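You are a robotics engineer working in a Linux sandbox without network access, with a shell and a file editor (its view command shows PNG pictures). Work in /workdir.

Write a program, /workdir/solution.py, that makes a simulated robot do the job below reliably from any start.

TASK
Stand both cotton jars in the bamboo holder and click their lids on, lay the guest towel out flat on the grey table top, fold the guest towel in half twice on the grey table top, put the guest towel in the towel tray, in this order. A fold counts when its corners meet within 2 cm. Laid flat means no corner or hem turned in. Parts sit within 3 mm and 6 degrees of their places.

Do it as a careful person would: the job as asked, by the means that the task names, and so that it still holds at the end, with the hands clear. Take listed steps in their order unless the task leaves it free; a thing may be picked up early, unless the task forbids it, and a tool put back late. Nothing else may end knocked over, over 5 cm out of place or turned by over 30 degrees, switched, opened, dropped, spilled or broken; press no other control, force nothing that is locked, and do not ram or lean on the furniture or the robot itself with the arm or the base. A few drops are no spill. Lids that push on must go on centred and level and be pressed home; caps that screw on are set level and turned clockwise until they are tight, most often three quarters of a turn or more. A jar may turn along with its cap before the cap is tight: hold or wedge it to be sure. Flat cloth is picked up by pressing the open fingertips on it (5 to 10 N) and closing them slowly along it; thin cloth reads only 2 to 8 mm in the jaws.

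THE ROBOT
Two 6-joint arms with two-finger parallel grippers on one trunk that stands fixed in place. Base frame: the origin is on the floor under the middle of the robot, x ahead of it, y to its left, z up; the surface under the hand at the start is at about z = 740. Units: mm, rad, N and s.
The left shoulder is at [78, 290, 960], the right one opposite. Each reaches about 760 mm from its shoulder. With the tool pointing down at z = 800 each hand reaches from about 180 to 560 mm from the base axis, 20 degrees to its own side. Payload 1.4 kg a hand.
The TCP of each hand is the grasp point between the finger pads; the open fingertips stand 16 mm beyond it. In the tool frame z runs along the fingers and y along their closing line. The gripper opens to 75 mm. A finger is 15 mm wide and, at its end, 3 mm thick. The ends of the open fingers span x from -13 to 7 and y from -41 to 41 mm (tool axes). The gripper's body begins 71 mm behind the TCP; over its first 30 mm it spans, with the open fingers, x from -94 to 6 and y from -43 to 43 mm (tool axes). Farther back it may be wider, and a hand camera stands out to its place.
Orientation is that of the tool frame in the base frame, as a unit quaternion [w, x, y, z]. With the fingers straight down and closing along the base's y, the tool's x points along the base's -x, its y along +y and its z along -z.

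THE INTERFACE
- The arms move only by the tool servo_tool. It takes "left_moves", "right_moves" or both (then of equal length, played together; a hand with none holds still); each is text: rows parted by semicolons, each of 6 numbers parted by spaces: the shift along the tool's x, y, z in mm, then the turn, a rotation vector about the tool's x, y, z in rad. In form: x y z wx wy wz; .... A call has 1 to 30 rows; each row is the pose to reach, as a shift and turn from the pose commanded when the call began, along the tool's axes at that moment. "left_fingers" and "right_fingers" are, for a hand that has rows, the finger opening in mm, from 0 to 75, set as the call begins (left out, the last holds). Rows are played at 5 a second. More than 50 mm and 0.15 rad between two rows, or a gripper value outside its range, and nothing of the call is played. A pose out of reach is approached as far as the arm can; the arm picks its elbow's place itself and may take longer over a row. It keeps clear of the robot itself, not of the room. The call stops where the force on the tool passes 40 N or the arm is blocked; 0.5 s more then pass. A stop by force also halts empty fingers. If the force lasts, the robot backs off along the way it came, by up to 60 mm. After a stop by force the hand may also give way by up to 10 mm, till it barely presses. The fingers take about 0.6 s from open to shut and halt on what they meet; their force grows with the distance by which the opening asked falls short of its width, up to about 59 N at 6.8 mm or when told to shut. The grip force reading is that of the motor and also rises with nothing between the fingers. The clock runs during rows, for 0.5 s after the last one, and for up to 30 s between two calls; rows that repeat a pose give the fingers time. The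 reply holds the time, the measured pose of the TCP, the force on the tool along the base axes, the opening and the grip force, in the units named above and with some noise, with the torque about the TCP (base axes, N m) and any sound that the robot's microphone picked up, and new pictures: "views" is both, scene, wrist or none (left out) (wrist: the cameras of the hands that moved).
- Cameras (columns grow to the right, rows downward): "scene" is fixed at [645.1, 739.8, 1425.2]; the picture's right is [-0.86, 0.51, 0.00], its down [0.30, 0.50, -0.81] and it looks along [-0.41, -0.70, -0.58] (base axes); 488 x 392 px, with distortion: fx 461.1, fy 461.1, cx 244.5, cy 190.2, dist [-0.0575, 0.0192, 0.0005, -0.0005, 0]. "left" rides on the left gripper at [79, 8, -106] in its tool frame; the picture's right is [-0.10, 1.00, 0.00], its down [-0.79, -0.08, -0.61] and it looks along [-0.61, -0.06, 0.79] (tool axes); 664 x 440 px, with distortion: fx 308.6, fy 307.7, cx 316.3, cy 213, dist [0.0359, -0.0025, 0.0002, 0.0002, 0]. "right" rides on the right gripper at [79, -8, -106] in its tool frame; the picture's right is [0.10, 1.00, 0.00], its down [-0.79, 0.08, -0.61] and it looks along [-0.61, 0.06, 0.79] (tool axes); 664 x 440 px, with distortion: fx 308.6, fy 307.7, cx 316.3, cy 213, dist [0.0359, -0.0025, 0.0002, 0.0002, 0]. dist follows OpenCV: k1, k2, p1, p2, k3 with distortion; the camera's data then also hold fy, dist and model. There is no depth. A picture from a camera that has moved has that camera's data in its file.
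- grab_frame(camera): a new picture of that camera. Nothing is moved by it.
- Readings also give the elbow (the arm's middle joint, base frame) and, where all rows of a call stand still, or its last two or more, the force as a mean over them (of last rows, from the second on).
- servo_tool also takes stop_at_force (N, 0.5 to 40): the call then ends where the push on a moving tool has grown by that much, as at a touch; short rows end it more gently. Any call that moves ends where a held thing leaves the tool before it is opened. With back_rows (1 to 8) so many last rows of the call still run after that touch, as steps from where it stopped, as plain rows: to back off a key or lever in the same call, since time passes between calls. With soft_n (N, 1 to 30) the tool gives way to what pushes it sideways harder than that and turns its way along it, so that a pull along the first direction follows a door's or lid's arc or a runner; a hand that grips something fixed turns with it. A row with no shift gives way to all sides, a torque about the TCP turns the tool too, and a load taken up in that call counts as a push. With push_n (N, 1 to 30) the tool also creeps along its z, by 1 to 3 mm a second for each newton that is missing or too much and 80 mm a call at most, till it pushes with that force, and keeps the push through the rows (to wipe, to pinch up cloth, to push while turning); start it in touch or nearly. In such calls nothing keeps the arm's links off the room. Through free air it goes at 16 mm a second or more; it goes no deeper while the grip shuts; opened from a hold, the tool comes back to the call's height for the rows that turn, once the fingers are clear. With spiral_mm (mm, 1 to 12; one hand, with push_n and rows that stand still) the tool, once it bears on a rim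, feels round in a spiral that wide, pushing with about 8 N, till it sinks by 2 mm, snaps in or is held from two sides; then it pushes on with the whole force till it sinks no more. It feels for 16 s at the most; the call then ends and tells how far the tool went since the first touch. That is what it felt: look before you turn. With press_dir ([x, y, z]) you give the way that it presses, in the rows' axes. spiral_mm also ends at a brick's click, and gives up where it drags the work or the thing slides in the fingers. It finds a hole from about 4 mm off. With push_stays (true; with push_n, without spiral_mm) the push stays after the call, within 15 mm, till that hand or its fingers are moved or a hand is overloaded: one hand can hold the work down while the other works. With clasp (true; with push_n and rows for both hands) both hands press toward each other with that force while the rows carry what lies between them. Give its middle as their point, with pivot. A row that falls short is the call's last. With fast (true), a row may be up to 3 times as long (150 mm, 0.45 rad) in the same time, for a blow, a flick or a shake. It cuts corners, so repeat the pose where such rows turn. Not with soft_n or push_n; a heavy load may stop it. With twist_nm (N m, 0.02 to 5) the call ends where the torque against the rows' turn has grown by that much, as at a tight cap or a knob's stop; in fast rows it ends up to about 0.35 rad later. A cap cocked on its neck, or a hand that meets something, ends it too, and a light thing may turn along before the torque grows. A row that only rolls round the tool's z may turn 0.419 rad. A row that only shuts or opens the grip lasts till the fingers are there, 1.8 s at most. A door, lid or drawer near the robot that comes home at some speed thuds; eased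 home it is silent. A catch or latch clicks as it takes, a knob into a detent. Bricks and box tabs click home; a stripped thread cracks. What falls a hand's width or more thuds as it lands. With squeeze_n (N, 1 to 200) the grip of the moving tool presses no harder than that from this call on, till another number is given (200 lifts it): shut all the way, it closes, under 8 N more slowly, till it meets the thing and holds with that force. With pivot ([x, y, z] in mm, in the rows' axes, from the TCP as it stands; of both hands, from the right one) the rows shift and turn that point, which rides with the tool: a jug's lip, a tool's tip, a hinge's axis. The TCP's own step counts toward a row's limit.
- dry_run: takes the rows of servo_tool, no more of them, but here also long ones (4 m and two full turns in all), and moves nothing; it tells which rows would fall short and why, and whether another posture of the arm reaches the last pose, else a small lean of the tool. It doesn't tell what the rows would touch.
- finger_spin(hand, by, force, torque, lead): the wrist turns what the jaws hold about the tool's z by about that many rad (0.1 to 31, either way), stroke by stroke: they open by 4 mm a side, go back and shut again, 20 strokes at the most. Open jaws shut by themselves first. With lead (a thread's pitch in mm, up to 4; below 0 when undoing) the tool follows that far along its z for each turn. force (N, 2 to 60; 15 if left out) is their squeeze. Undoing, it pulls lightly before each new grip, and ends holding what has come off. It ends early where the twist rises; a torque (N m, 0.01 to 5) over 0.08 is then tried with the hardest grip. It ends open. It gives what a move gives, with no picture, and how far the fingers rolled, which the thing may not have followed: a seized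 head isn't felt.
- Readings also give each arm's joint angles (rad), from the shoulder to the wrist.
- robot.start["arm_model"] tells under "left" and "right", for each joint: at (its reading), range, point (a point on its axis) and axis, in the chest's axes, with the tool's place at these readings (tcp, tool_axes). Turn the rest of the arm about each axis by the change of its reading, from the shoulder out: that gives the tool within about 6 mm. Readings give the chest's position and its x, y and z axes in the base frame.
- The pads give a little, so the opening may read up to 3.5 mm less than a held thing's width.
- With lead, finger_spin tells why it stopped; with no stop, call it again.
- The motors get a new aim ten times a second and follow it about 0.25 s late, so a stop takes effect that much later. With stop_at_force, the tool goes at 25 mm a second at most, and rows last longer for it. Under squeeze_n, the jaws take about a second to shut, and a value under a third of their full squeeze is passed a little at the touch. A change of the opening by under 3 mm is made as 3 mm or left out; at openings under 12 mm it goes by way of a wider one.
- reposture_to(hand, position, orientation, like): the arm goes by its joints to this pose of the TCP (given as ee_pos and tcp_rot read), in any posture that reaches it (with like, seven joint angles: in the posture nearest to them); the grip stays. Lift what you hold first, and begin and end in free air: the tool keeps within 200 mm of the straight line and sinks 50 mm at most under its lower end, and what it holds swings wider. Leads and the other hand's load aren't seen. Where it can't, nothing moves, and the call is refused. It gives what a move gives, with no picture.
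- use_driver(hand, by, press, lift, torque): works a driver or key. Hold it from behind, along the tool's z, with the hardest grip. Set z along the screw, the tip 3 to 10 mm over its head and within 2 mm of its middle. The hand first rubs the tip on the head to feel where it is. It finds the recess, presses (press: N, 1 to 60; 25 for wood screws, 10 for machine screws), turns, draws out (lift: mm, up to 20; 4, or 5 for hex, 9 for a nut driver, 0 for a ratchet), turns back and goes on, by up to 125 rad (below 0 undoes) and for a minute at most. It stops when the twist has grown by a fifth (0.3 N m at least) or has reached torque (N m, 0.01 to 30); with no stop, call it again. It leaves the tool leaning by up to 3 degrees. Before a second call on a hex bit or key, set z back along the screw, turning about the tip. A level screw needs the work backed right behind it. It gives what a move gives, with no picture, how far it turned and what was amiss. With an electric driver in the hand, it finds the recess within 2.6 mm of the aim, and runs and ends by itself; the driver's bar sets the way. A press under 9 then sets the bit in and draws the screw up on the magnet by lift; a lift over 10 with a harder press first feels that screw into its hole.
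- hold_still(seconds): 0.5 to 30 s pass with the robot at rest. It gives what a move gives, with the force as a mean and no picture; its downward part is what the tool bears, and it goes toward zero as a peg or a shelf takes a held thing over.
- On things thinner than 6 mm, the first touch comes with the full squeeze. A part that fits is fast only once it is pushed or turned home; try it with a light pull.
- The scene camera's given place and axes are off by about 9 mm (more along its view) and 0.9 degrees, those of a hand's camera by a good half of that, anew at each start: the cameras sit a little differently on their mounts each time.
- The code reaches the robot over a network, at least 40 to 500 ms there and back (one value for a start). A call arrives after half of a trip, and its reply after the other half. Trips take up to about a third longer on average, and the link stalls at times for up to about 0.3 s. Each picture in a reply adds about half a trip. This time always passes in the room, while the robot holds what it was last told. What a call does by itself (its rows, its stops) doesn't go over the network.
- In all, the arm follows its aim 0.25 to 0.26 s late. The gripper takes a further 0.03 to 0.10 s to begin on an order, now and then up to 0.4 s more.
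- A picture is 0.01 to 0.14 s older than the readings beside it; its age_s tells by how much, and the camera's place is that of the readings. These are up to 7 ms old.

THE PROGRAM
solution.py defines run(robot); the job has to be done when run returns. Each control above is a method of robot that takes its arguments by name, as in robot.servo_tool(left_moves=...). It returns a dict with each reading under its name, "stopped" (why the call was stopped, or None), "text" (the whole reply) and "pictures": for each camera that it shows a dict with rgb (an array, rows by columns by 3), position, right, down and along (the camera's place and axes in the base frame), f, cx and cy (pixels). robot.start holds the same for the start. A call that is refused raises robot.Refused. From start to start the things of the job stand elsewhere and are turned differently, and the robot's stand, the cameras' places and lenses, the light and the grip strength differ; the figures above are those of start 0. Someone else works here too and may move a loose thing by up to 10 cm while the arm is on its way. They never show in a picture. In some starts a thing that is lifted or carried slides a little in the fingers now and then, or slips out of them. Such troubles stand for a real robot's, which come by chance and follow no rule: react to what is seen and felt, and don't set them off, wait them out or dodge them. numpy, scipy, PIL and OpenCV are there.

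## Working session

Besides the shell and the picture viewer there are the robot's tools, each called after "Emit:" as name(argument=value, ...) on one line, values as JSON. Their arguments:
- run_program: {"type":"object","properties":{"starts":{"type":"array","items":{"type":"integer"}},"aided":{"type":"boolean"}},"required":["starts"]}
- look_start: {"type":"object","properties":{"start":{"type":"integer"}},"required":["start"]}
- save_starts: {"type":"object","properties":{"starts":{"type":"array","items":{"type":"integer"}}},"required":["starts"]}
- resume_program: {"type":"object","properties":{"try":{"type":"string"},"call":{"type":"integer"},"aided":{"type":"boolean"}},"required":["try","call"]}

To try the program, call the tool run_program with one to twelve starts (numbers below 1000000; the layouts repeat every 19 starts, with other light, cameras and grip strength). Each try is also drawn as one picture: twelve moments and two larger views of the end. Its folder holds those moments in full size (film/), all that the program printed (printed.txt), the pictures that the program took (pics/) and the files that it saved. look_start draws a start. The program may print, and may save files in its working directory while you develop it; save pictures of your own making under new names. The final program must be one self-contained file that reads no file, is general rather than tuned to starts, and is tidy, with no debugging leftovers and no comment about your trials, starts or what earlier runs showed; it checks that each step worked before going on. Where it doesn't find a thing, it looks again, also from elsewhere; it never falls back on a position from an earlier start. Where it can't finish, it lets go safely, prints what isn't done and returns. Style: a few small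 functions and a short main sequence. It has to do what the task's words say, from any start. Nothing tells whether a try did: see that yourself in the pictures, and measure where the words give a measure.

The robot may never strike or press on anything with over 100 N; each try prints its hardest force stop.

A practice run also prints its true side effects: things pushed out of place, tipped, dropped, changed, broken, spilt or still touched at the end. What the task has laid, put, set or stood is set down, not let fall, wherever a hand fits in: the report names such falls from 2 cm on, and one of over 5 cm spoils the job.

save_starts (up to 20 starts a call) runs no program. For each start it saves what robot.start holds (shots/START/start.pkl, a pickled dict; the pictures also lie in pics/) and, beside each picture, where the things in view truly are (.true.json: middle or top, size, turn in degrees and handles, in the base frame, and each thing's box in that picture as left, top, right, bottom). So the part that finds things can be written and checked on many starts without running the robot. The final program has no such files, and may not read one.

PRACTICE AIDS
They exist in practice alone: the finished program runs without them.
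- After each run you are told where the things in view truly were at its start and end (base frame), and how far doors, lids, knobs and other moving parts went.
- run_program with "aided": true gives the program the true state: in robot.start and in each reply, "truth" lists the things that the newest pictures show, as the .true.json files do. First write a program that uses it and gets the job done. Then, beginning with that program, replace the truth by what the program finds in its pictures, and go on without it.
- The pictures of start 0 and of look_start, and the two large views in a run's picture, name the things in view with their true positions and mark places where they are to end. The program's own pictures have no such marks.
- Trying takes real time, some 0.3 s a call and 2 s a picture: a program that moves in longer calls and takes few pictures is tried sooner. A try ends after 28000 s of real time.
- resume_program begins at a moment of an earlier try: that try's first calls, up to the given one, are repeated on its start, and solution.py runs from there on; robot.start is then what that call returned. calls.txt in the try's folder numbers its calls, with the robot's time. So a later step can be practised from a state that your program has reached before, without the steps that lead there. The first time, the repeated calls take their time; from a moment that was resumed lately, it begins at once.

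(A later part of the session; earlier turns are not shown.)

```bash
cd /workdir; cat src/p5_*.py
```

```text
# ---------------------------------------------------------------- jars and lids

SQUEEZE = 40
EASY_REACH = 655
LONG_SLIDE = 12
TILTS = np.radians([0, 10, -10, 20, -20, 30, -30, 38, -40, 45, 50, 55, 60])
# For picking up and for letting go: the jaws' opening; and the width that they then hold.
Jaws = namedtuple("Jaws", "taking leaving width")
JAWS = {"lid": Jaws(46, 34, 16), "green jar": Jaws(75, 66, 49), "white jar": Jaws(75, 66, 49)}
Plan = namedtuple("Plan", "cost thing arm tilt take_yaw put_yaw", defaults=[None] * 5)
IN_HAND = np.array([2.0, 2.0, 3.0, 0.015, 0.015, 0.3])


class Lost(Failed):
    """A thing is not where it was thought to be; the arguments are the thing and other places to try."""


def hand_on(kind, place, yaw, tilt):
    """The tool's pose when it holds a jar by its wall, or a lid by its knob, that stands at a place."""
    rotation = aimed(yaw, tilt)
    if kind == "lid":
        height, pad = LID_TOP + 1.5 + 7 * np.cos(tilt) + 6 * abs(np.sin(tilt)), [0, 0, 9]
    else:
        height, pad = 40 + 8 * abs(np.sin(tilt)), [-3, 0, 3]
    return frame(place + UP * height - rotation @ pad, rotation)


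def backed(pose, distance):
    return pose @ frame([0, 0, -distance])


def best_yaw(scene, arm, thing, place, tilt, opening):
    """The cost and heading of the best way to hold a thing at a place with some tilt."""
    best = (np.inf, 0.0)
    touching = [t for t in scene.things if t is thing or t.kind == "towel" or length(t.place[:2] - place[:2]) < 10]
    free = copy.copy(arm)
    free.held = None
    for swerve in sorted(np.radians(np.arange(-90, 91, 15)), key=abs):
        yaw = arm.bearing(place) + swerve
        pose = hand_on(thing.kind, place, yaw, tilt)
        slack = min(arm.slack(p) for p in (pose, backed(pose, 85), shifted(pose, 40 * UP)))
        barred = any(length(twist_of(inverse(pose) @ other) * np.repeat([1, 100], 3)) < 30 for other in scene.barred)
        if slack < 0.03 or abs(swerve) > best[0] or barred:
            continue
        room = min(scene.room(free, backed(pose, back), opening, touching) for back in (0, 45, 95))
        if room > 3:
            best = min(best, (abs(swerve) + 0.15 * max(0, 14 - room) + 6 * max(0, 0.25 - slack), yaw))
    return best


def plan_carry(scene, thing, source, target):
    """The easiest way to carry a thing from one place to another in one grip; endless cost if none."""
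    jaws, best = JAWS[thing.kind], Plan(np.inf)
    for arm, tilt in itertools.product(scene.rig.arms, TILTS):
        lean = 2 * abs(tilt) + 10 * max(0, tilt - 0.8) * (thing.kind == "lid")
        if lean < best.cost and max(arm.distance(source), arm.distance(target)) < 740:
            put_cost, put_yaw = best_yaw(scene, arm, thing, target, tilt, jaws.leaving)
            if put_cost < best.cost:
                take_cost, take_yaw = best_yaw(scene, arm, thing, source, tilt, jaws.taking)
                best = min(best, Plan(lean + take_cost + put_cost, thing, arm, tilt, take_yaw, put_yaw), key=by_first)
    return best


def free_places(scene, near, count):
    """Places on the table, within easy reach and with room round them, the nearest first."""
    places = [at_height(p, TABLE) for p in Grid(near, 420, 60).places.reshape(-1, 2)]
    places = [p for p in places if 260 < min(arm.distance(p) for arm in scene.rig.arms) < 560
              and scene.inside_table(p) > 60 and min(scene.gap(p[None]), p[0] - 190) > 65]
    return sorted(places, key=lambda p: length(p[:2] - near[:2]))[:count]


def plan_relay(scene, thing, target):
    """A free place from which a thing is easily brought to its target: the cost in all, and the plan to get there."""
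    best = (np.inf, None, None)
    for place in free_places(scene, (thing.place + target) / 2, 20):
        onward = plan_carry(scene, thing, place, target).cost
        if onward < best[0]:
            plan = plan_carry(scene, thing, thing.place, place)
            best = min(best, (onward + plan.cost, place, plan), key=by_first)
    return best


def holding(arm):
    return -5 < arm.opening - JAWS[arm.held.kind].width < 3


def take(scene, plan):
    """Close in on a thing, looking at it twice on the way, and grip it."""
    rig, arm, thing, jaws = scene.rig, plan.arm, plan.thing, JAWS[plan.thing.kind]
    scene.park(rig.other(arm))

    def grip(back):
        return backed(hand_on(thing.kind, thing.place, plan.take_yaw, plan.tilt), back)

    view = scene.look({arm: grip(95)}, fingers=75)[0]
    off = scene.refind(view, thing)
    DBG("take", thing.kind, off, thing.place)
    if off is None or off > 15:
        raise Lost(thing)
    rig.move({arm: [grip(50)]}, step=20, fingers=max(60, jaws.taking))
    off = scene.refind(rig.views(arm)[0], thing)
    DBG("take", thing.kind, off, thing.place)
    if off is not None and off <= 10:
        rig.move({arm: [grip(back) for back in (30, 20, 12, 8, 4, 2, 0)]}, 10, fingers=jaws.taking)
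    if length(arm.place - grip(0)[:3, 3]) > 8:
        scene.barred += [grip(0)] * rig.stopped
        rig.move({arm: [backed(arm.pose, 45)]})
        raise Lost(thing)
    DBG("at grip", twist_of(inverse(grip(0)) @ arm.pose)[:3])
    arm.held = Thing(thing.kind, inverse(arm.pose) @ thing.pose)
    arm.held.pose[1, 3] = 0
    rig.stay([arm], 6, fingers=0, squeeze_n=SQUEEZE)
    scene.moved(thing, thing.pose)
    scene.things.remove(thing)


def let_go(scene, arm, thing, place):
    """Open the fingers and draw back; the thing is thought to stand at a place then."""
    scene.rig.stay([arm], 4, fingers=JAWS[thing.kind].leaving)
    arm.held, thing.pose = None, frame(place)
    scene.things.append(thing)
    scene.rig.move({arm: [backed(arm.pose, 45), shifted(backed(arm.pose, 80), 10 * UP)]}, 20)


def check_grip(scene, plan):
    """If the thing has left the fingers, it is somewhere on the way here."""
    if not holding(plan.arm):
        DBG("DROPPED", plan.arm.opening, NEWS())
        here, source = plan.arm.place, plan.thing.place
        let_go(scene, plan.arm, plan.thing, at_height(here, TABLE))
        raise Lost(plan.thing, source, (here + source) / 2)


def see_held(view):
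    """Measure how far the held thing has slid in the fingers; a jar's outline tells only of a long slide."""
    arm, held = view.arm, view.arm.held
    slides = [(0, 0, 0), (5, 0, 0), (10, 0, 0)]
    if held.kind != "lid":
        slides = itertools.product(range(0, 45, 7), (0, 10), (0, 0.2, -0.2))
    best = (0.4, held.pose)
    for down, aside, swing in slides:
        guess = nudge([aside, 0, 0, 0, swing, 0]) @ held.pose @ frame(-down * UP)
        found = fit(view, held.kind, arm.pose @ guess, 8, IN_HAND)
        if convincing(found, 0.25, 0):
            pose = arm.mount @ found.seen
            best = max(best, (found.matched + 0.1 * (length(pose[:3, 3] - held.place) < 10), pose), key=by_first)
    slid = length(best[1][:3, 3] - held.place)
    DBG("held", held.kind, (best[1] - held.pose)[:3, 3], 57 * twist_of(inverse(held.pose) @ best[1])[3:], "%.2f" % best[0])
    if held.kind == "lid" or slid > LONG_SLIDE:
        held.pose = best[1]
    return slid


def upright_at(arm, place, yaw):
    """The tool's pose that stands what it holds upright at a place."""
    tool = inverse(arm.held.pose)
    return frame(place, about_z(yaw - heading(tool[:, 1]) + np.pi / 2)) @ tool


def foot(arm):
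    return (arm.pose @ arm.held.pose)[:3, 3]


def hover(scene, plan, place):
    """Carry the held thing close to a place; give the view from there, less that thing, and how far it has slid."""
    arm = plan.arm
    goal = upright_at(arm, place, plan.put_yaw)
    poses = [shifted(backed(goal, back), up * UP) for back, up in ((65, 0), (50, 22), (30, 40), (0, 50))]
    check_grip(scene, plan)
    scene.park(scene.rig.other(arm))
    for _ in range(2):
        stopped = scene.go({arm: next((p for p in poses if scene.room(arm, p) > 10), poses[-1])}, rest=1)
        check_grip(scene, plan)
        if not stopped:
            break
    view = scene.rig.views(arm)[0]
    slid = see_held(view)
    return view.without([Thing(arm.held.kind, arm.pose @ arm.held.pose)]), slid


def lower(scene, plan, place, depth):
    """Lower the held thing into a hole of some depth, feeling round if it meets the rim; tell whether it is in."""
    rig, arm = scene.rig, plan.arm
    over = upright_at(arm, place + (depth + 7) * UP, plan.put_yaw)
    rig.move({arm: [raised(over, (arm.place[2] + over[2, 3]) / 2), over]}, step=5, stop_at_force=18)
    for force in (14, 22):
        check_grip(scene, plan)
        rig.move({arm: [upright_at(arm, place - (2 if depth else 12) * UP, plan.put_yaw)]}, step=3, stop_at_force=force)
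        DBG("down", rig.stopped, foot(arm) - place, arm.force)
        if foot(arm)[2] - place[2] < (4 if depth else 8):
            return True
        if see_held(rig.views(arm)[0]) > LONG_SLIDE:
            return False
        if depth:
            rig.stay([arm], 4, push_n=10, spiral_mm=5, press_dir=(-UP @ arm.pose[:3, :3]).round(4).tolist())
            DBG("spiral", foot(arm) - place, arm.force, NEWS())
    return foot(arm)[2] - place[2] < 4


def click(rig, arm):
    """Press the held lid down, harder the second time, till it is heard to snap home."""
    for force in (25, 32):
        if "snap" not in rig.heard:
            rig.press(arm, force)
            DBG("click", force, foot(arm), arm.force, NEWS())
    return "snap" in rig.heard


def pockets(scene):
    return carry(scene.one("holder").pose, [[x, 0, POCKET_FLOOR] for x in (-POCKET_SPACING, POCKET_SPACING)])


def reach_to(scene, place):
    return min(arm.distance(place) for arm in scene.rig.arms)


def seated(scene, kinds, index):
    return [thing for thing in scene.all(*kinds) if thing.seat == index]


def seat(scene, kind, index):
    """What a jar or lid is to stand on at one of the pockets, where exactly, and how deep it sinks in."""
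    if kind != "lid":
        return scene.one("holder"), pockets(scene)[index], HOLDER_TOP - POCKET_FLOOR
    jar = seated(scene, JARS, index)[0]
    return jar, jar.place + UP * (JAR_HEIGHT - LID_PLUG), LID_PLUG


def bring_home(scene, plan, index):
    """Bring the held thing into its seat, measuring that on the way; tell whether it got there."""
    rig, arm, thing, holder, searched = scene.rig, plan.arm, plan.thing, scene.one("holder"), False
    for _ in range(5):
        support, place, _ = seat(scene, thing.kind, index)
        cost, yaw = best_yaw(scene, arm, thing, place, plan.tilt, JAWS[thing.kind].leaving)
        if cost == np.inf:
            break
        plan, before = plan._replace(put_yaw=yaw), support.pose
        view, slid = hover(scene, plan, place)
        if slid > LONG_SLIDE:
            break
        off = scene.refind(view, support)
        DBG("support", support.kind, off, support.place)
        if not searched and (off is None or off > 10 and support is not holder):
            support.pose, searched = before, True
            scene.search(holder)
        elif off is None or off <= 10:
            rig.heard, searched = "", False
            done = lower(scene, plan, *seat(scene, thing.kind, index)[1:]) and (thing.kind != "lid" or click(rig, arm))
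            scene.moved(holder, holder.pose)
            if done:
                return True
            rig.move({arm: [shifted(arm.pose, 25 * UP)]}, step=10)
    return False


def put_aside(scene, plan, places):
    """Set the held thing down on the table, at the first of some places that the hand gets to."""
    for place in places:
        cost, yaw = best_yaw(scene, plan.arm, plan.thing, place, plan.tilt, JAWS[plan.thing.kind].leaving)
        if cost < np.inf:
            plan = plan._replace(put_yaw=yaw)
            hover(scene, plan, place)
            if not lower(scene, plan, place, 0):
                lower(scene, plan, place, 0)
            return let_go(scene, plan.arm, plan.thing, place)
    raise Failed("there is no place to put the %s down" % plan.thing.kind)


def draw_holder(scene, arm):
    """If a pocket is beyond easy reach, draw the holder nearer by the jar that a hand holds in it."""
    holder, far = scene.one("holder"), max(pockets(scene), key=lambda p: reach_to(scene, p))
    if reach_to(scene, far) <= EASY_REACH + 10:
        return
    outline = carry(holder.pose, np.vstack([ring(36, 0, x) for x in (-50, 0, 50)]))
    pulls = [at_height(-toward(one.bearing(far) + aside) * (one.distance(far) - EASY_REACH) / np.cos(aside), 0)
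             for one in scene.rig.arms for aside in (0, 0.35, -0.35, 0.7, -0.7)]
    pulls = [pull for pull in pulls if arm.slack(shifted(arm.pose, pull)) > 0] or [np.zeros(3)]
    others = scene.all("towel", "holder") + [jar for jar in scene.all(*JARS) if jar.seat is not None]
    pull = max(pulls, key=lambda pull: min(25, scene.gap(outline + pull, others)) - 0.1 * length(pull))
    DBG("pull", pull)
    scene.rig.move({arm: [shifted(arm.pose, pull + 2 * UP)]}, step=6)
    scene.moved(holder, shifted(holder.pose, pull))


def fill_pocket(scene, kinds, empty):
    """Carry the handiest loose jar or lid to an empty seat, or else to a place from which that is easier."""
    index = next((k for k in empty if reach_to(scene, pockets(scene)[k]) < EASY_REACH + 40), empty[-1])
    place = seat(scene, kinds[0], index)[1]
    loose = seated(scene, kinds, None)
    plan = min((plan_carry(scene, thing, thing.place, place) for thing in loose), key=by_first)
    if plan.cost > 3:
        cost, aside, relay = min((plan_relay(scene, thing, place) for thing in loose), key=by_first)
        if cost < plan.cost:
            DBG("RELAY", relay.thing.kind, relay.arm.name, np.degrees(relay[3:]), aside)
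            take(scene, relay)
            return put_aside(scene, relay, [aside] + free_places(scene, aside, 20))
    if plan.cost == np.inf:
        raise Failed("no hand can bring a %s to the holder" % loose[0].kind)
    DBG("PLAN", plan.thing.kind, plan.arm.name, np.degrees(plan[3:]), plan.cost)
    take(scene, plan)
    home = bring_home(scene, plan, index)
    if home and kinds == JARS:
        draw_holder(scene, plan.arm)
        if index != empty[0]:
            scene.rig.move({plan.arm: [shifted(plan.arm.pose, 30 * UP)]}, step=8)
            index = next((k for k in empty if bring_home(scene, plan, k)), None)
    if not home or index is None:
        return put_aside(scene, plan, free_places(scene, plan.thing.place, 40))
    let_go(scene, plan.arm, plan.thing, seat(scene, plan.thing.kind, index)[1])
    plan.thing.seat = index
    confirm(scene, plan.arm, plan.thing)


def confirm(scene, arm, thing):
    """See that a jar or lid sits in its seat; if not, it counts as loose again."""
    view, holder = scene.rig.views(arm)[0], scene.one("holder")
    DBG("holder", scene.refind(view, holder))
    for again in (False, True):
        if again:
            view = scene.search(holder)
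        pose = scene.measure(view, thing)
        DBG("confirm", pose is not None and pose[:3, 3] - thing.place)
        if pose is not None and length(pose[:3, 3] - thing.place) < 6:
            return
    thing.pose, thing.seat = frame(at_height(thing.place, TABLE)), None
    raise Lost(thing)


def fill_holder(scene, kinds):
    """Give each pocket its jar, or each jar its lid, the farther one first."""
    for _ in range(12):
        empty = [k for k in (0, 1) if not seated(scene, kinds, k)]
        if not empty:
            return
        try:
            fill_pocket(scene, kinds, sorted(empty, key=lambda k: -reach_to(scene, pockets(scene)[k])))
        except Lost as lost:
            DBG("lost")
            scene.search(lost.args[0], lost.args[1:])
    raise Failed("a %s would not go into its place" % kinds[0])
```

```bash
cd /workdir; sed -n 1,300p src/p6_*.py
```

```text
# ---------------------------------------------------------------- seeing the towel

LONG, SHORT = 412.0, 290.0
Corner = namedtuple("Corner", "flaw place inward")


def line_through(points):
    """The middle and direction of some points, and how far they stray from that line."""
    middle = points.mean(0)
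    _, spread, axes = np.linalg.svd(points - middle, full_matrices=False)
    return middle, axes[0] * np.sign(axes[0] @ (points[-1] - points[0])), spread[1] / np.sqrt(len(points))


def crossing(point, direction, other, other_direction):
    return point + direction * ((other - point) @ left_of(other_direction)) / (direction @ left_of(other_direction))


class Cloth:
    """The towel's outline, anticlockwise in steps of 2 mm, as some views show it at a height over the table."""

    def __init__(self, views, near, height=3):
        self.views, self.grid = views, Grid(near, 480, 2)
        votes = evidence(views, "teal", self.grid, TABLE + height)
        self.teal = cv2.morphologyEx((votes > 0).astype(np.uint8), cv2.MORPH_OPEN, np.ones((3, 3), np.uint8))
        rims = [rim[::-1, 0] * self.grid.cell + self.grid.places[0, 0]
                for rim in cv2.findContours(self.teal, cv2.RETR_EXTERNAL, cv2.CHAIN_APPROX_NONE)[0] if len(rim) > 40]
        if not rims:
            raise Failed("the towel is not to be seen")
        rim = max(rims, key=lambda rim: len(rim) - length(rim - near[:2]).min())
        rim = gaussian_filter1d(rim.astype(float), 1.2, axis=0, mode="wrap")
        run = np.r_[0, np.cumsum(length(np.roll(rim, -1, 0) - rim))]
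        self.outline = np.stack([np.interp(np.arange(0, run[-1], 2), run[:-1], v, period=run[-1]) for v in rim.T], -1)
        self.middle = self.outline.mean(0)
        self.share = cv2.contourArea(self.outline.astype(np.float32)) / (LONG * SHORT)
        self.hidden = self.grid.read(cv2.dilate((votes == 0).astype(np.float32), np.ones((9, 9))), self.outline) > 0

    @cached_property
    def corners(self):
        """The places where the outline turns between two straight legs, those most like a towel's corner first."""
        outline = self.outline
        before, after = (unit(sign * (np.roll(outline, -18 * sign, 0) - outline)) for sign in (-1, 1))
        bend = np.arctan2((left_of(before) * after).sum(1), (before * after).sum(1))
        corners = []
        for at in np.flatnonzero((bend == maximum_filter1d(bend, 25, mode="wrap")) & (bend > 0.7)):
            legs = [np.take(outline, at + steps, 0, mode="wrap") for steps in (np.arange(-30, -3), np.arange(4, 31))]
            (one, coming, stray), (other, going, stray_too) = (line_through(leg) for leg in legs)
            angle = np.arctan2(left_of(coming) @ going, coming @ going)
            if 0.6 < angle < 2.7 and not np.take(self.hidden, at + np.arange(-15, 16), mode="wrap").any():
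                place = crossing(one, coming, other, going)
                flaw = 3 * abs(angle - np.pi / 2) + stray + stray_too + 0.25 * length(outline - place).min()
                corners.append(Corner(flaw, place, unit(going - coming)))
        return sorted(corners, key=by_first)

    def corner_near(self, place, reach, flaw=np.inf):
        near = [corner for corner in self.corners if length(corner.place - place) < reach and corner.flaw < flaw]
        return min(near, key=lambda corner: length(corner.place - place), default=None)

    def box(self, away):
        """The corners of the tightest rectangle round the towel: far left, far right, near left, near right."""
        box = cv2.boxPoints(cv2.minAreaRect(self.outline.astype(np.float32))).astype(float)
        box = box[np.argsort(-box @ away)]
        return np.vstack([pair[np.argsort(-pair @ left_of(away))] for pair in (box[:2], box[2:])])

    @cached_property
    def creases(self):
        """How much darker each cell is than those round it, as along the edge of a layer that lies on another."""
        total, weight = 0.0, 1e-6
        for view in self.views:
            light, seen = view.from_above(view.layers["light"], self.grid, TABLE + 8)
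            total, weight = total + (1 - light / (cv2.GaussianBlur(light, (0, 0), 3) + 0.01)) * seen**4, weight + seen**4
        return total / weight

    def edge_shows(self, start, direction):
        """How plainly an edge, begun at a corner about along a direction, goes on over other cloth."""
        inner, best = cv2.erode(self.teal, np.ones((13, 13), np.uint8)), 0.0
        for angle in heading(direction) + np.linspace(-0.2, 0.2, 21):
            line = start + np.arange(40, 300, 2)[:, None] * toward(angle)
            line = line[self.grid.read(inner, line) > 0.5][:40]
            if len(line) > 20:
                best = max(best, np.median(self.grid.read(self.creases, line)))
        return best


def look_at(scene, places, distance):
    """Views of {arm: place}, at once where the arms leave each other room."""
    poses = {arm: scene.viewpoint(arm, at_height(place, TABLE), distance) for arm, place in places.items()}
    poses = {arm: pose for arm, pose in poses.items() if pose is not None}
    if len(poses) == 2 and apart(poses) > 15:
        return scene.look(poses, room=90, fingers=75)
    views = []
    for arm, pose in poses.items():
        other = scene.rig.other(arm)
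        if not holds(other):
            scene.park(other)
        if apart({arm: pose, other: None}) > 0:
            views += scene.look({arm: pose}, room=90, fingers=75)
    return views


def see_towel(scene, near, height=3):
    """Look at the towel with the free hands, from place to place, till all of its outline has been seen."""
    arms, tried = [arm for arm in scene.rig.arms if not holds(arm)], [near + 1000]
    aside = left_of(unit(near)) * 70 * (len(arms) - 1)
    views = look_at(scene, {arm: near + arm.side * aside for arm in arms}, 420)
    for _ in range(7):
        cloth = Cloth(views, near, height)
        hidden = cloth.outline[cloth.hidden]
        hidden = hidden[length(hidden[:, None] - tried).min(1, initial=99) > 70]
        if len(arms) == 1:
            hidden = hidden[length(hidden - scene.rig.other(arms[0]).place[:2]) > 230]
        if not len(hidden):
            break
        tried.append(hidden[(length(hidden[:, None] - hidden) < 120).sum(1).argmax()])
        place = tried[-1] + 20 * unit(tried[-1] - cloth.middle)
        views += look_at(scene, {min(arms, key=lambda arm: arm.distance(place)): place}, 400)
    SHOW(views, cloth)
    return cloth


# ---------------------------------------------------------------- gripping and carrying cloth

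CLOTH_TILTS = np.radians([0, 6, 12, -8, 18, -16, 24, -24, 30, 36, 42, 47, 54, 60, 67, 75, 82, 90])
PINCH_INSET, PINCH_OPENING, LAYER = 45.0, 60, 2.7
# To take so many layers by their edge: how far in the inner finger stands, the opening, the roll toward the edge.
BITES = {1: (24, 42, 0.08), 2: (31, 47, 0.28), 4: (42, 66, 0.25)}
Grip = namedtuple("Grip", "cost pose opening sweep")
NO_GRIP = Grip(np.inf, None, 0, None)


def fingertips(pose):
    return carry(pose, [-4.6 * np.tanh(10 * pose[2, 0]), 0, 16])


def tips_at(place, rotation):
    return frame(place - fingertips(frame(rotation=rotation)), rotation)


def yaw_of(pose):
    return heading(-left_of(pose[:2, 1]))


def holds(arm):
    return 1.2 < arm.opening < 25


def apart(poses):
    """How much room there is to spare between the two arms at {arm: pose, or None as it stands}."""
    one, other = (arm.body(pose) for arm, pose in poses.items())
    return length(one[:, None] - other).min() - 105


def possible(scene, arm, pose, opening=10):
    """Whether a pose is in reach and has room; the fingertips may be on the table or in the tray."""
    tray = scene.one("tray")
    within = outside("tray", carry(inverse(tray.pose), fingertips(pose))) < -8 - opening / 2
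    return arm.slack(pose) > 0.06 and scene.room(arm, shifted(pose, 12 * UP), opening, [tray] * int(within)) > 9


def carrying(scene, arm, place, yaw=None):
    """The most upright pose with the shut fingertips at a place."""
    bearing = arm.bearing(place)
    leans = sorted(itertools.product(CLOTH_TILTS, (0, 0.6, -0.6, 1.2, -1.2)), key=lambda lean: abs(lean[0]) + abs(lean[1]) / 4)
    spin = 0 if yaw is None else yaw - bearing
    poses = (tips_at(place, aimed(bearing + swerve, tilt, spin - swerve)) for tilt, swerve in leans)
    return next((pose for pose in poses if possible(scene, arm, pose)), None)


def plan_pinch(scene, arm, place):
    """The easiest way to pinch up the top layer at a place."""
    best = NO_GRIP
    for swerve in sorted(np.radians(np.arange(-75, 76, 15)), key=abs):
        if abs(swerve) >= best.cost:
            break
        poses = (tips_at(at_height(place, TABLE + 1), aimed(arm.bearing(place) + swerve, tilt)) for tilt in CLOTH_TILTS)
        pose = next((pose for pose in poses if possible(scene, arm, pose, PINCH_OPENING)), None)
        if pose is not None:
            cost = abs(swerve) + 2 * np.arccos(-pose[2, 2]) ** 2
            best = min(best, Grip(cost, pose, PINCH_OPENING, np.zeros(3)), key=by_first)
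    return best


def plan_bite(scene, arm, edge, inward, layers):
    """The ways to take cloth by its edge, most upright first: one finger pins it, the other sweeps the edge up."""
    bite, opening, roll = BITES[layers]
    middle = at_height(edge + inward * (bite - 1.5 - opening / 2 * np.cos(roll)), TABLE - 1.5)
    middle[2] += max(LAYER * layers - np.sin(roll) * opening / 2, np.sin(roll) * opening / 2)
    sweep = at_height(inward * (opening - 8), -np.sin(roll) * (opening - 20)) / 2
    sides = sorted((left_of(inward), -left_of(inward)), key=lambda side: -side @ toward(arm.bearing(edge)))
    for tilt, side in itertools.product(CLOTH_TILTS[:12], sides):
        level = aimed(heading(side), tilt)
        pose = tips_at(middle, turn(at_height(-roll * left_of(inward), 0)) @ level)
        if possible(scene, arm, pose, opening):
            yield Grip(abs(tilt), pose, opening, sweep), level


def grasp(scene, grips, force=9):
    """Press the open fingertips down at {arm: grip}, shut them and lift a little; tell whether all hold cloth."""
    rig, opening = scene.rig, next(iter(grips.values())).opening
    scene.go({arm: shifted(grip.pose, 95 * UP) for arm, grip in grips.items()}, room=85, fingers=opening)
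    rig.move({arm: [shifted(grip.pose, z * UP) for z in (12, 5, 0)] for arm, grip in grips.items()}, step=22)
    rests = {arm: arm.reading for arm in grips}

    def pressing(shares, sweeps):
        return {arm: [inverse(arm.order) @ arm.pressing(shifted(rests[arm], grip.sweep * sweep), force * share)
                      for share, sweep in zip(shares, sweeps)] for arm, grip in grips.items()}

    rig.send(pressing((0.5, 1), (0, 0)))
    DBG("pressed", *["%s fz %.1f" % (fingertips(a.pose) - fingertips(g.pose), a.force[2]) for a, g in grips.items()], TRUE())
    rig.send(pressing([1] * 6, (0.5, 0.75, 1, 1, 1, 1)), fingers=0, squeeze_n=40)
    rig.move({arm: [shifted(grip.pose, grip.sweep + 25 * UP)] for arm, grip in grips.items()}, step=12)
    DBG("lifted", *["%s tilt %.0f op %.1f" % (a.name, np.degrees(np.arccos(-g.pose[2, 2])), a.opening) for a, g in grips.items()], TRUE(*grips))
    return all(holds(arm) for arm in grips)


def bring(scene, ways, yaws=None, step=30, **options):
    """Move the fingertips, with what they hold, in straight lines through {arm: [place, ...]}."""
    ways, poses = {arm: np.vstack([fingertips(arm.aim), way]) for arm, way in ways.items()}, {}
    pieces = int(max(length(np.diff(way, axis=0)).max() for way in ways.values()) / 110) + 1
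    for arm, way in ways.items():
        poses[arm] = [arm.aim]
        for place in np.linspace(way[:-1], way[1:], pieces + 1)[1:].swapaxes(0, 1).reshape(-1, 3):
            pose = carrying(scene, arm, place, yaws and yaws[arm])
            poses[arm].append(poses[arm][-1] if pose is None else pose)
            if pose is None: DBG("no pose", arm.name, place)
    if scene.rig.move({arm: way[1:] for arm, way in poses.items()}, step, **options):
        DBG("STOPPED", NEWS())
        scene.go({arm: way[-1] for arm, way in poses.items()}, step=step)


def release(scene, *arms, opening=30):
    scene.rig.stay(arms, 3, fingers=opening)
    scene.rig.move({arm: [shifted(arm.pose, 30 * UP), shifted(arm.pose, 75 * UP)] for arm in arms}, step=15)
    DBG("released", TRUE())


# ---------------------------------------------------------------- laying the towel out

Station = namedtuple("Station", "middle away")
GRIP_INSET = 13.0
# The hands' way when they lay the hanging towel down: how far from the station's middle, and how high.
LAY = np.array([(-175, 325), (-125, 275), (-50, 200), (35, 115), (100, 40), (124, 10)])


def station_points(station, across, deep):
    """A place by its distances to the left of the station's middle and away from the robot."""
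    return station.middle + np.multiply.outer(across, left_of(station.away)) + np.multiply.outer(deep, station.away)


def laying_way(station, arm, span):
    return np.c_[station_points(station, arm.side * span / 2, LAY[:, 0]), TABLE + LAY[:, 1]]


def plan_hem(scene, ends, goals, away):
    """Grips for both hands near the ends of a hem, and their yaws to bring it to {arm: places}, facing a way."""
    along, grips, yaws = unit(ends[1] - ends[0]), {}, {}
    for arm, end in zip(scene.rig.arms, ends):
        for grip, level in itertools.islice(plan_bite(scene, arm, end + arm.side * GRIP_INSET * along, left_of(along), 1), 4):
            grips[arm], yaws[arm] = grip, yaw_of(level) + heading(away) - heading(left_of(along))
            if all(carrying(scene, arm, place, yaws[arm]) is not None for place in goals[arm]):
                break
        else:
            return None
    return grips, yaws


def find_station(scene):
    """Where on the table the towel can lie flat, with every step of the work in reach."""
    middles, options = Grid((400, -100), 400, 15).places.reshape(-1, 1, 2), []
    across, deep = (v.ravel() for v in np.meshgrid(np.linspace(-1, 1, 11) * LONG / 2, np.linspace(-1, 1, 9) * SHORT / 2))
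    corners = np.array([1, -1, 1, -1]) * LONG / 2, np.array([1, 1, -1, -1]) * SHORT / 2
    feet = np.array([arm.foot[:2] for arm in scene.rig.arms * 2])
    for yaw in np.radians(np.arange(-60, 41, 10)):
        area, held = (station_points(Station(middles, toward(yaw)), *places) for places in ((across, deep), corners))
        free = [scene.inside_table(area).min(1) - 5]
        for thing, keep in ((scene.one("tray"), 10), (scene.one("holder"), 25)):
            free.append(outside(thing.kind, carry(inverse(thing.pose), np.insert(area, 2, 0, -1))).min(1) - keep)
        near = [np.maximum(held[..., 0] - 245, -held[..., 1] - 520).min(1), (640 - length(held - feet).max(1)) / 4]
        cost = np.log(np.exp(-np.clip(free + near, -200, 200) / 15).sum(0))
        options += [(cost[k], Station(middles[k, 0].astype(float), toward(yaw)))
                    for k in np.argsort(cost + 99 * (np.min(free, 0) < -6))[:12] if np.min(free, 0)[k] >= -6]
    for cost, station in sorted(options, key=by_first):
        flat = station_points(station, *corners)
        ways = {arm: laying_way(station, arm, LONG - 2 * GRIP_INSET)[[0, -1]] for arm in scene.rig.arms}
        if (all(plan_hem(scene, flat[2:] + off * station.away, ways, station.away) for off in (-10, 20))
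                and plan_first_fold(scene, flat) and plan_second_fold(scene, np.r_[flat[2:] + 155 * station.away, flat[2:]])):
            DBG("station", -15 * cost, station.middle, np.degrees(heading(station.away)))
            return station
    raise Failed("there is no room on the table to lay the towel out")


def pinch_first(scene, choices):
    """Pinch the towel at the first of some {arm: place} that is in reach, pressing harder if it comes up empty."""
    for choice in choices:
        grips = {arm: plan_pinch(scene, arm, place) for arm, place in choice.items()}
        poses = {arm: grips[arm].pose if arm in grips else None for arm in scene.rig.arms}
        if max(grip.cost for grip in grips.values()) < np.inf:
            scene.park(*[arm for arm in poses if arm not in grips and not holds(arm)])
            if apart(poses) < 0:
```

```bash
cd /workdir; sed -n 300,600p src/p6_*.py; cat dev/e16.py dev/build.sh
```

```text
            if apart(poses) < 0:
                continue
            for force in (9, 15):
                if grasp(scene, grips, force):
                    return True
                grips = {arm: grip for arm, grip in grips.items() if not holds(arm)}
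            return False
    return False


def spot_on(corner):
    return corner.place + PINCH_INSET * corner.inward


def trail(scene, station, arm):
    """Lift the towel by what one hand holds, and draw it out across the station."""
    end = station_points(station, arm.side * (LONG / 2 + 10), -40)
    starts = [station_points(station, -arm.side * across, -40) for across in range(280, -200, -20)]
    start = next(place for place in starts if scene.gap(at_height(place, TABLE)[None]) > 80
                 and carrying(scene, arm, at_height(place, TABLE + 490)) is not None)
    bring(scene, {arm: [at_height((arm.place[:2] + start) / 2, TABLE + 300), at_height(start, TABLE + 490)]}, rest=2)
    bring(scene, {arm: [at_height(end, TABLE + max(40, 490 - length(start - end)))]})
    DBG("trailed", arm.opening, TRUE(arm))


def span_of(arms):
    return length(fingertips(arms[0].pose) - fingertips(arms[1].pose))


def spread(scene, station):
    """Lift the towel by both hands, stretch it between them and lay it down; tell where they let go."""
    arms = scene.rig.arms
    span = max(span_of(arms) - 20, 220)
    bring(scene, {arm: laying_way(station, arm, span)[:1] for arm in arms})
    while span < 490 and span - span_of(arms) < 20 and all(holds(arm) for arm in arms):
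        span += 35
        bring(scene, {arm: laying_way(station, arm, span)[:1] for arm in arms}, step=12)
    span = span_of(arms)
    DBG("taut", span, [a.opening for a in arms], TRUE(*arms))
    bring(scene, {arm: laying_way(station, arm, span) for arm in arms})
    held = np.array([fingertips(arm.pose)[:2] for arm in arms])
    release(scene, *arms, opening=50)
    return held


def spread_from_heap(scene, station, cloth, first):
    """Hang the towel by one corner, take what then trails last, which is a corner too, and spread it by both."""
    def promise(corner):
        return corner.flaw if corner.flaw < 2.5 and not first else 15 - length(corner.place - cloth.middle) / 30

    spots = [spot_on(corner) for corner in sorted(cloth.corners, key=promise)] + [cloth.middle]
    if not pinch_first(scene, [{arm: place} for place in spots
                               for arm in sorted(scene.rig.arms, key=lambda arm: arm.distance(place))]):
        return None
    one, two = sorted(scene.rig.arms, key=holds, reverse=True)
    trail(scene, station, one)
    if not holds(one):
        return None
    cloth = see_towel(scene, station_points(station, two.side * 110, -40))
    corners = sorted(cloth.corners, key=lambda corner: corner.flaw - length(corner.place - one.place[:2]) / 12)
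    return spread(scene, station) if pinch_first(scene, [{two: spot_on(corner)} for corner in corners]) else None


def spread_from_peak(scene, station, cloth, held):
    """The towel lies doubled along its diagonal: spread it by the upper free corner and that one's far neighbour."""
    choices = []
    for peak in cloth.corners:
        other = held[length(held - peak.place).argmax()]
        if peak.flaw < 5 and off_segment(peak.place, *held) > 110:
            leg = max((about_z(angle)[:2, :2] @ peak.inward for angle in (-np.pi / 4, np.pi / 4)),
                      key=lambda leg: leg @ (other - peak.place))
            corner = cloth.corner_near(other, 75)
            places = sorted([spot_on(peak), other if corner is None else spot_on(corner)],
                            key=lambda place: -place @ left_of(station.away))
            DBG("peak", peak.place, peak.flaw, "shows %.3f" % cloth.edge_shows(peak.place, leg))
            choices.append((peak.flaw - 200 * cloth.edge_shows(peak.place, leg), dict(zip(scene.rig.arms, places))))
    return spread(scene, station) if pinch_first(scene, [choice for _, choice in sorted(choices, key=by_first)]) else None


def near_hem(cloth, station):
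    """The ends of the towel's near side, if that is long and straight and the towel lies mostly open behind it."""
    box = cloth.box(station.away)
    along = unit(box[3] - box[2])
    course = unit(np.roll(cloth.outline, -3, 0) - np.roll(cloth.outline, 3, 0))
    side = cloth.outline[(course @ along > 0.85) & ((cloth.outline - box[2]) @ left_of(along) < 45)]
    if cloth.share < 0.55 or len(side) < 140:
        return None
    ends = side[[(side @ along).argmin(), (side @ along).argmax()]]
    corners = [cloth.corner_near(end, 15, 4) for end in ends]
    return np.array([end if corner is None else corner.place for end, corner in zip(ends, corners)])


def spread_from_hem(scene, station, ends):
    """Take the near hem by its ends, let the towel hang out and lay it down again; tell whether that was done."""
    span = length(ends[1] - ends[0]) - 2 * GRIP_INSET
    ways = {arm: laying_way(station, arm, span) for arm in scene.rig.arms}
    plan = plan_hem(scene, ends, {arm: way[[0, -1]] for arm, way in ways.items()}, station.away)
    if plan is None:
        along = unit(ends[1] - ends[0])
        places = [end + 32 * (arm.side * along + left_of(along)) for arm, end in zip(scene.rig.arms, ends)]
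        return pinch_first(scene, [dict(zip(scene.rig.arms, places))]) and spread(scene, station)
    if grasp(scene, plan[0]):
        bring(scene, {arm: way[:1] for arm, way in ways.items()}, plan[1], rest=2)
        DBG("hanging", TRUE(*ways))
        bring(scene, ways, plan[1])
        release(scene, *ways)


def flat_corners(cloth, station):
    """The towel's four corners, if it lies flat with its long sides across."""
    corners = [cloth.corner_near(place, 30, 4) for place in cloth.box(station.away)]
    if any(corner is None for corner in corners):
        return None
    places = np.array([corner.place for corner in corners])
    sides = length(places[[0, 2, 0, 1]] - places[[1, 3, 2, 3]])
    DBG("sides", sides, "share %.2f" % cloth.share, places.round().tolist())
    return places if cloth.share > 0.94 and abs(sides - [LONG, LONG, SHORT, SHORT]).max() < 14 else None


def hands_off(scene):
    """Set down whatever cloth the hands still hold, and take them off it."""
    arms = [arm for arm in scene.rig.arms if holds(arm)]
    if arms:
        bring(scene, {arm: [at_height(fingertips(arm.pose), TABLE + 30)] for arm in arms})
    arms = [arm for arm in scene.rig.arms if arm.opening < 25]
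    if arms:
        release(scene, *arms, opening=50)


def lay_flat(scene, station, near):
    """Spread the towel till it lies flat where it can be folded, and tell its corners."""
    held, hem_tries = None, 0
    for count in range(ROUNDS):
        cloth = see_towel(scene, near)
        corners, ends = flat_corners(cloth, station), near_hem(cloth, station)
        DBG("ROUND", count, "share %.2f" % cloth.share, "hem", ends is not None and ends.round().tolist())
        if corners is not None and plan_first_fold(scene, corners):
            return corners
        if ends is not None and hem_tries < 4:
            spread_from_hem(scene, station, ends)
            held, hem_tries = None, hem_tries + 1
        elif held is not None and length(held[0] - held[1]) > 365:
            spread_from_peak(scene, station, cloth, held)
            held = None
        else:
            held, hem_tries = spread_from_heap(scene, station, cloth, count == 0), 0
        hands_off(scene)
        near = station.middle
    raise Failed("the towel would not lie flat")


# ---------------------------------------------------------------- folding the towel and putting it away

ROUNDS = 9
# The hands' way down from the top of a fold: the share of the way, and of the height.
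DESCENT = np.array([(0.4, 0.85), (0.75, 0.5), (0.95, 0.16), (1, 0)])


def descent(top, goal, height):
    """Places on an arch from where the fingertips are to a goal at some height over the table."""
    low = TABLE + height
    return np.c_[top[:2] + DESCENT[:, :1] * (goal - top[:2]), low + DESCENT[:, 1] * (top[2] - low)]


def corner_again(view, place, height):
    """Where a corner is now, as one view shows it near where it should be; None if it isn't there."""
    corner = Cloth([view], place, height).corner_near(place, 60, 6)
    DBG("again", view.arm.name, place, corner and (corner.place - place, round(corner.flaw, 1)))
    return corner and corner.place


def plan_first_fold(scene, corners):
    along = unit(corners[3] - corners[2])
    goals = {arm: [at_height(end + arm.side * GRIP_INSET * along + deep * left_of(along), TABLE + height)
                   for deep, height in ((0, 130), (140, 14))] for arm, end in zip(scene.rig.arms, corners[2:])}
    plan = plan_hem(scene, corners[2:], goals, left_of(along))
    return plan and (*plan, {arm: places[0] for arm, places in goals.items()})


def fold_once(scene, corners):
    """Lift the near hem, which draws the far one nearer, and lay it on that; tell whether both hands got there."""
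    arms = scene.rig.arms
    grips, yaws, tops = plan_first_fold(scene, corners)
    if not grasp(scene, grips):
        return False
    bring(scene, {arm: [top] for arm, top in tops.items()}, yaws, step=18)
    DBG("top", TRUE(*arms))
    far = [corner_again(view, place, 3) for view, place in zip(scene.rig.views(*arms), 0.54 * corners[:2] + 0.46 * corners[2:])]
    if any(place is None for place in far):
        return False
    along = unit(far[1] - far[0])
    bring(scene, {arm: descent(tops[arm], end + arm.side * GRIP_INSET * along - 20 * left_of(along), 14)
                  for arm, end in zip(arms, far)}, yaws, step=15)
    DBG("over", TRUE(*arms))
    brought = all(holds(arm) for arm in arms)
    release(scene, *arms)
    return brought


Fold = namedtuple("Fold", "cost arm grip level top goal reach")


def plan_second_fold(scene, strip):
    """The easiest way to lay one end of a strip, given by its corners with the hems' first, on the other."""
    plans = []
    for start, goal in (strip[:2], strip[1::-1]):
        along = unit(goal - start)
        inward = left_of(along) * np.sign(left_of(along) @ (strip[2] - strip[0]))
        lift = plan_put_away(scene, (start + goal) / 2 + inward * SHORT / 4, along)
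        top, reach = at_height(0.7 * goal + 0.3 * start + 50 * inward, TABLE + 110), 50 * inward - 24 * along
        for arm in scene.rig.arms if lift else ():
            for grip, level in plan_bite(scene, arm, start + 50 * inward, along, 2):
                if all(possible(scene, arm, tips_at(place, level)) for place in (top, at_height(goal + reach, TABLE + 26))):
                    plans.append(Fold(grip.cost + lift.cost, arm, grip, level, top, goal, reach))
                    break
    return min(plans, key=by_first, default=None)


def fold_again(scene, station, cloth):
    """Lay one end of the folded towel on the other; tell which way it went, or None if it didn't get there."""
    strip = cloth.box(station.away)
    DBG("strip", strip.round().tolist(), "share %.2f" % cloth.share)
    plan = plan_second_fold(scene, strip)
    if plan is None:
        return None
    rig, arm = scene.rig, plan.arm
    scene.park(rig.other(arm))
    if not grasp(scene, {arm: plan.grip}):
        return None
    start = fingertips(arm.aim)
    way = [at_height(start + share * (plan.top - start), TABLE + z) for share, z in ((0.3, 85), (0.65, 120), (1, 110))]
    rig.move({arm: [tips_at(place, plan.level) for place in way]}, step=18)
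    DBG("top", TRUE(arm))
    goal = corner_again(rig.views(arm)[0], plan.goal, 6)
    goal = plan.goal if goal is None else goal
    rig.move({arm: [tips_at(place, plan.level) for place in descent(plan.top, goal + plan.reach, 26)]}, step=15)
    DBG("over", arm.opening, TRUE(arm))
    brought = holds(arm)
    release(scene, arm, opening=34)
    return unit(plan.top - start)[:2] if brought else None


# The hand's way when it lifts the folded towel by its spine: how far toward the open end, and how high.
LIFT = np.array([(0, 0, 1), (8, 35, 1), (45, 100, 1), (110, 175, 0), (160, 225, 0), (165, 270, 0)])
Lift = namedtuple("Lift", "cost arm grip up down")


def lifting_way(scene, arm, pose, inward):
    """The poses by which a hand lifts the folded towel from a pose, or None if some are out of reach."""
    places = fingertips(pose) + np.c_[LIFT[:, :1] * inward, LIFT[:, 1]]
    way = [tips_at(place, pose[:3, :3]) if low else carrying(scene, arm, place, yaw_of(pose))
           for place, low in zip(places, LIFT[:, 2])]
    return way if all(one is not None and possible(scene, arm, one) for one in way) else None


def plan_put_away(scene, spine, inward):
    """The easiest way to take the folded towel by its spine, and to lay it in the tray just as it was lifted."""
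    tray = scene.one("tray")
    arm = min(scene.rig.arms, key=lambda arm: arm.distance(tray.place))
    lie = tray.pose[:2, 1] * np.sign(tray.pose[:2, 1] @ toward(arm.bearing(tray.place)))
    for grip, _ in plan_bite(scene, arm, spine, inward, 4):
        held = shifted(grip.pose, grip.sweep + 6 * UP)
        for lie in (lie, -lie):
            change = frame(tray.place + 6 * UP, about_z(heading(lie) - heading(inward))) @ frame(-at_height(spine + 108 * inward, TABLE))
            down = lifting_way(scene, arm, change @ held, lie)
            up = down and lifting_way(scene, arm, held, inward)
            if up:
                return Lift(grip.cost, arm, grip, up[1:], down[::-1])
    return None


def put_away(scene, cloth, inward):
    """Carry the folded towel into the tray; tell whether it got there."""
    box = cloth.box(inward)
    DBG("packet", box.round().tolist(), "share %.2f" % cloth.share)
    plan = plan_put_away(scene, box[2:].mean(0), unit(box[0] - box[2]))
    if plan is None:
        return False
    rig, arm = scene.rig, plan.arm
    scene.park(rig.other(arm))
    if not grasp(scene, {arm: plan.grip}, 12):
        return False
    rig.move({arm: plan.up}, step=20)
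    DBG("hanging", arm.opening, TRUE(arm))
    rig.move({arm: arm.swing(plan.up[-1], plan.down[0])}, step=22, rest=4)
    rig.move({arm: plan.down}, step=15)
    DBG("down", arm.opening, TRUE(arm))
    brought = holds(arm)
    release(scene, arm, opening=45)
    return brought

def run(robot):
    global SCENE
    rig = Rig(robot)
    SCENE = scene = Scene(rig)
    scene.survey()
    fill_holder(scene, JARS)
    fill_holder(scene, ("lid",))
    DBG("TOWEL")
    heap = scene.one("towel"); scene.things.remove(heap)
    station = find_station(scene)
    corners = lay_flat(scene, station, heap.place[:2])
    DBG("FLAT", TRUE())
    if not fold_once(scene, corners): return
    cloth = see_towel(scene, corners[:2].mean(0) - 70 * station.away, 8)
    DBG("FOLD1", REL())
    way = fold_again(scene, station, cloth)
    if way is None: return
    cloth = see_towel(scene, cloth.middle + 100 * way, 12)
    DBG("FOLD2", REL())
    put_away(scene, cloth, way)
    see_towel(scene, scene.one("tray").place[:2], 18)
    DBG("TRAY", REL())
    scene.park(*rig.arms)
#!/bin/bash
# usage: build.sh main.py [resume folder] [calls]
cd /workdir; cat src/p[1-6]_*.py $1 dev/logwrap.py > solution.py
if [ -n "$2" ]; then python3 -c "import sys;sys.path.insert(0,'dev');import lg;lg.link('/workdir/runs/$2')"; echo "RESUME = ('/workdir/runs/$2', $3)" >> solution.py; fi
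python3 -c "import solution"
```

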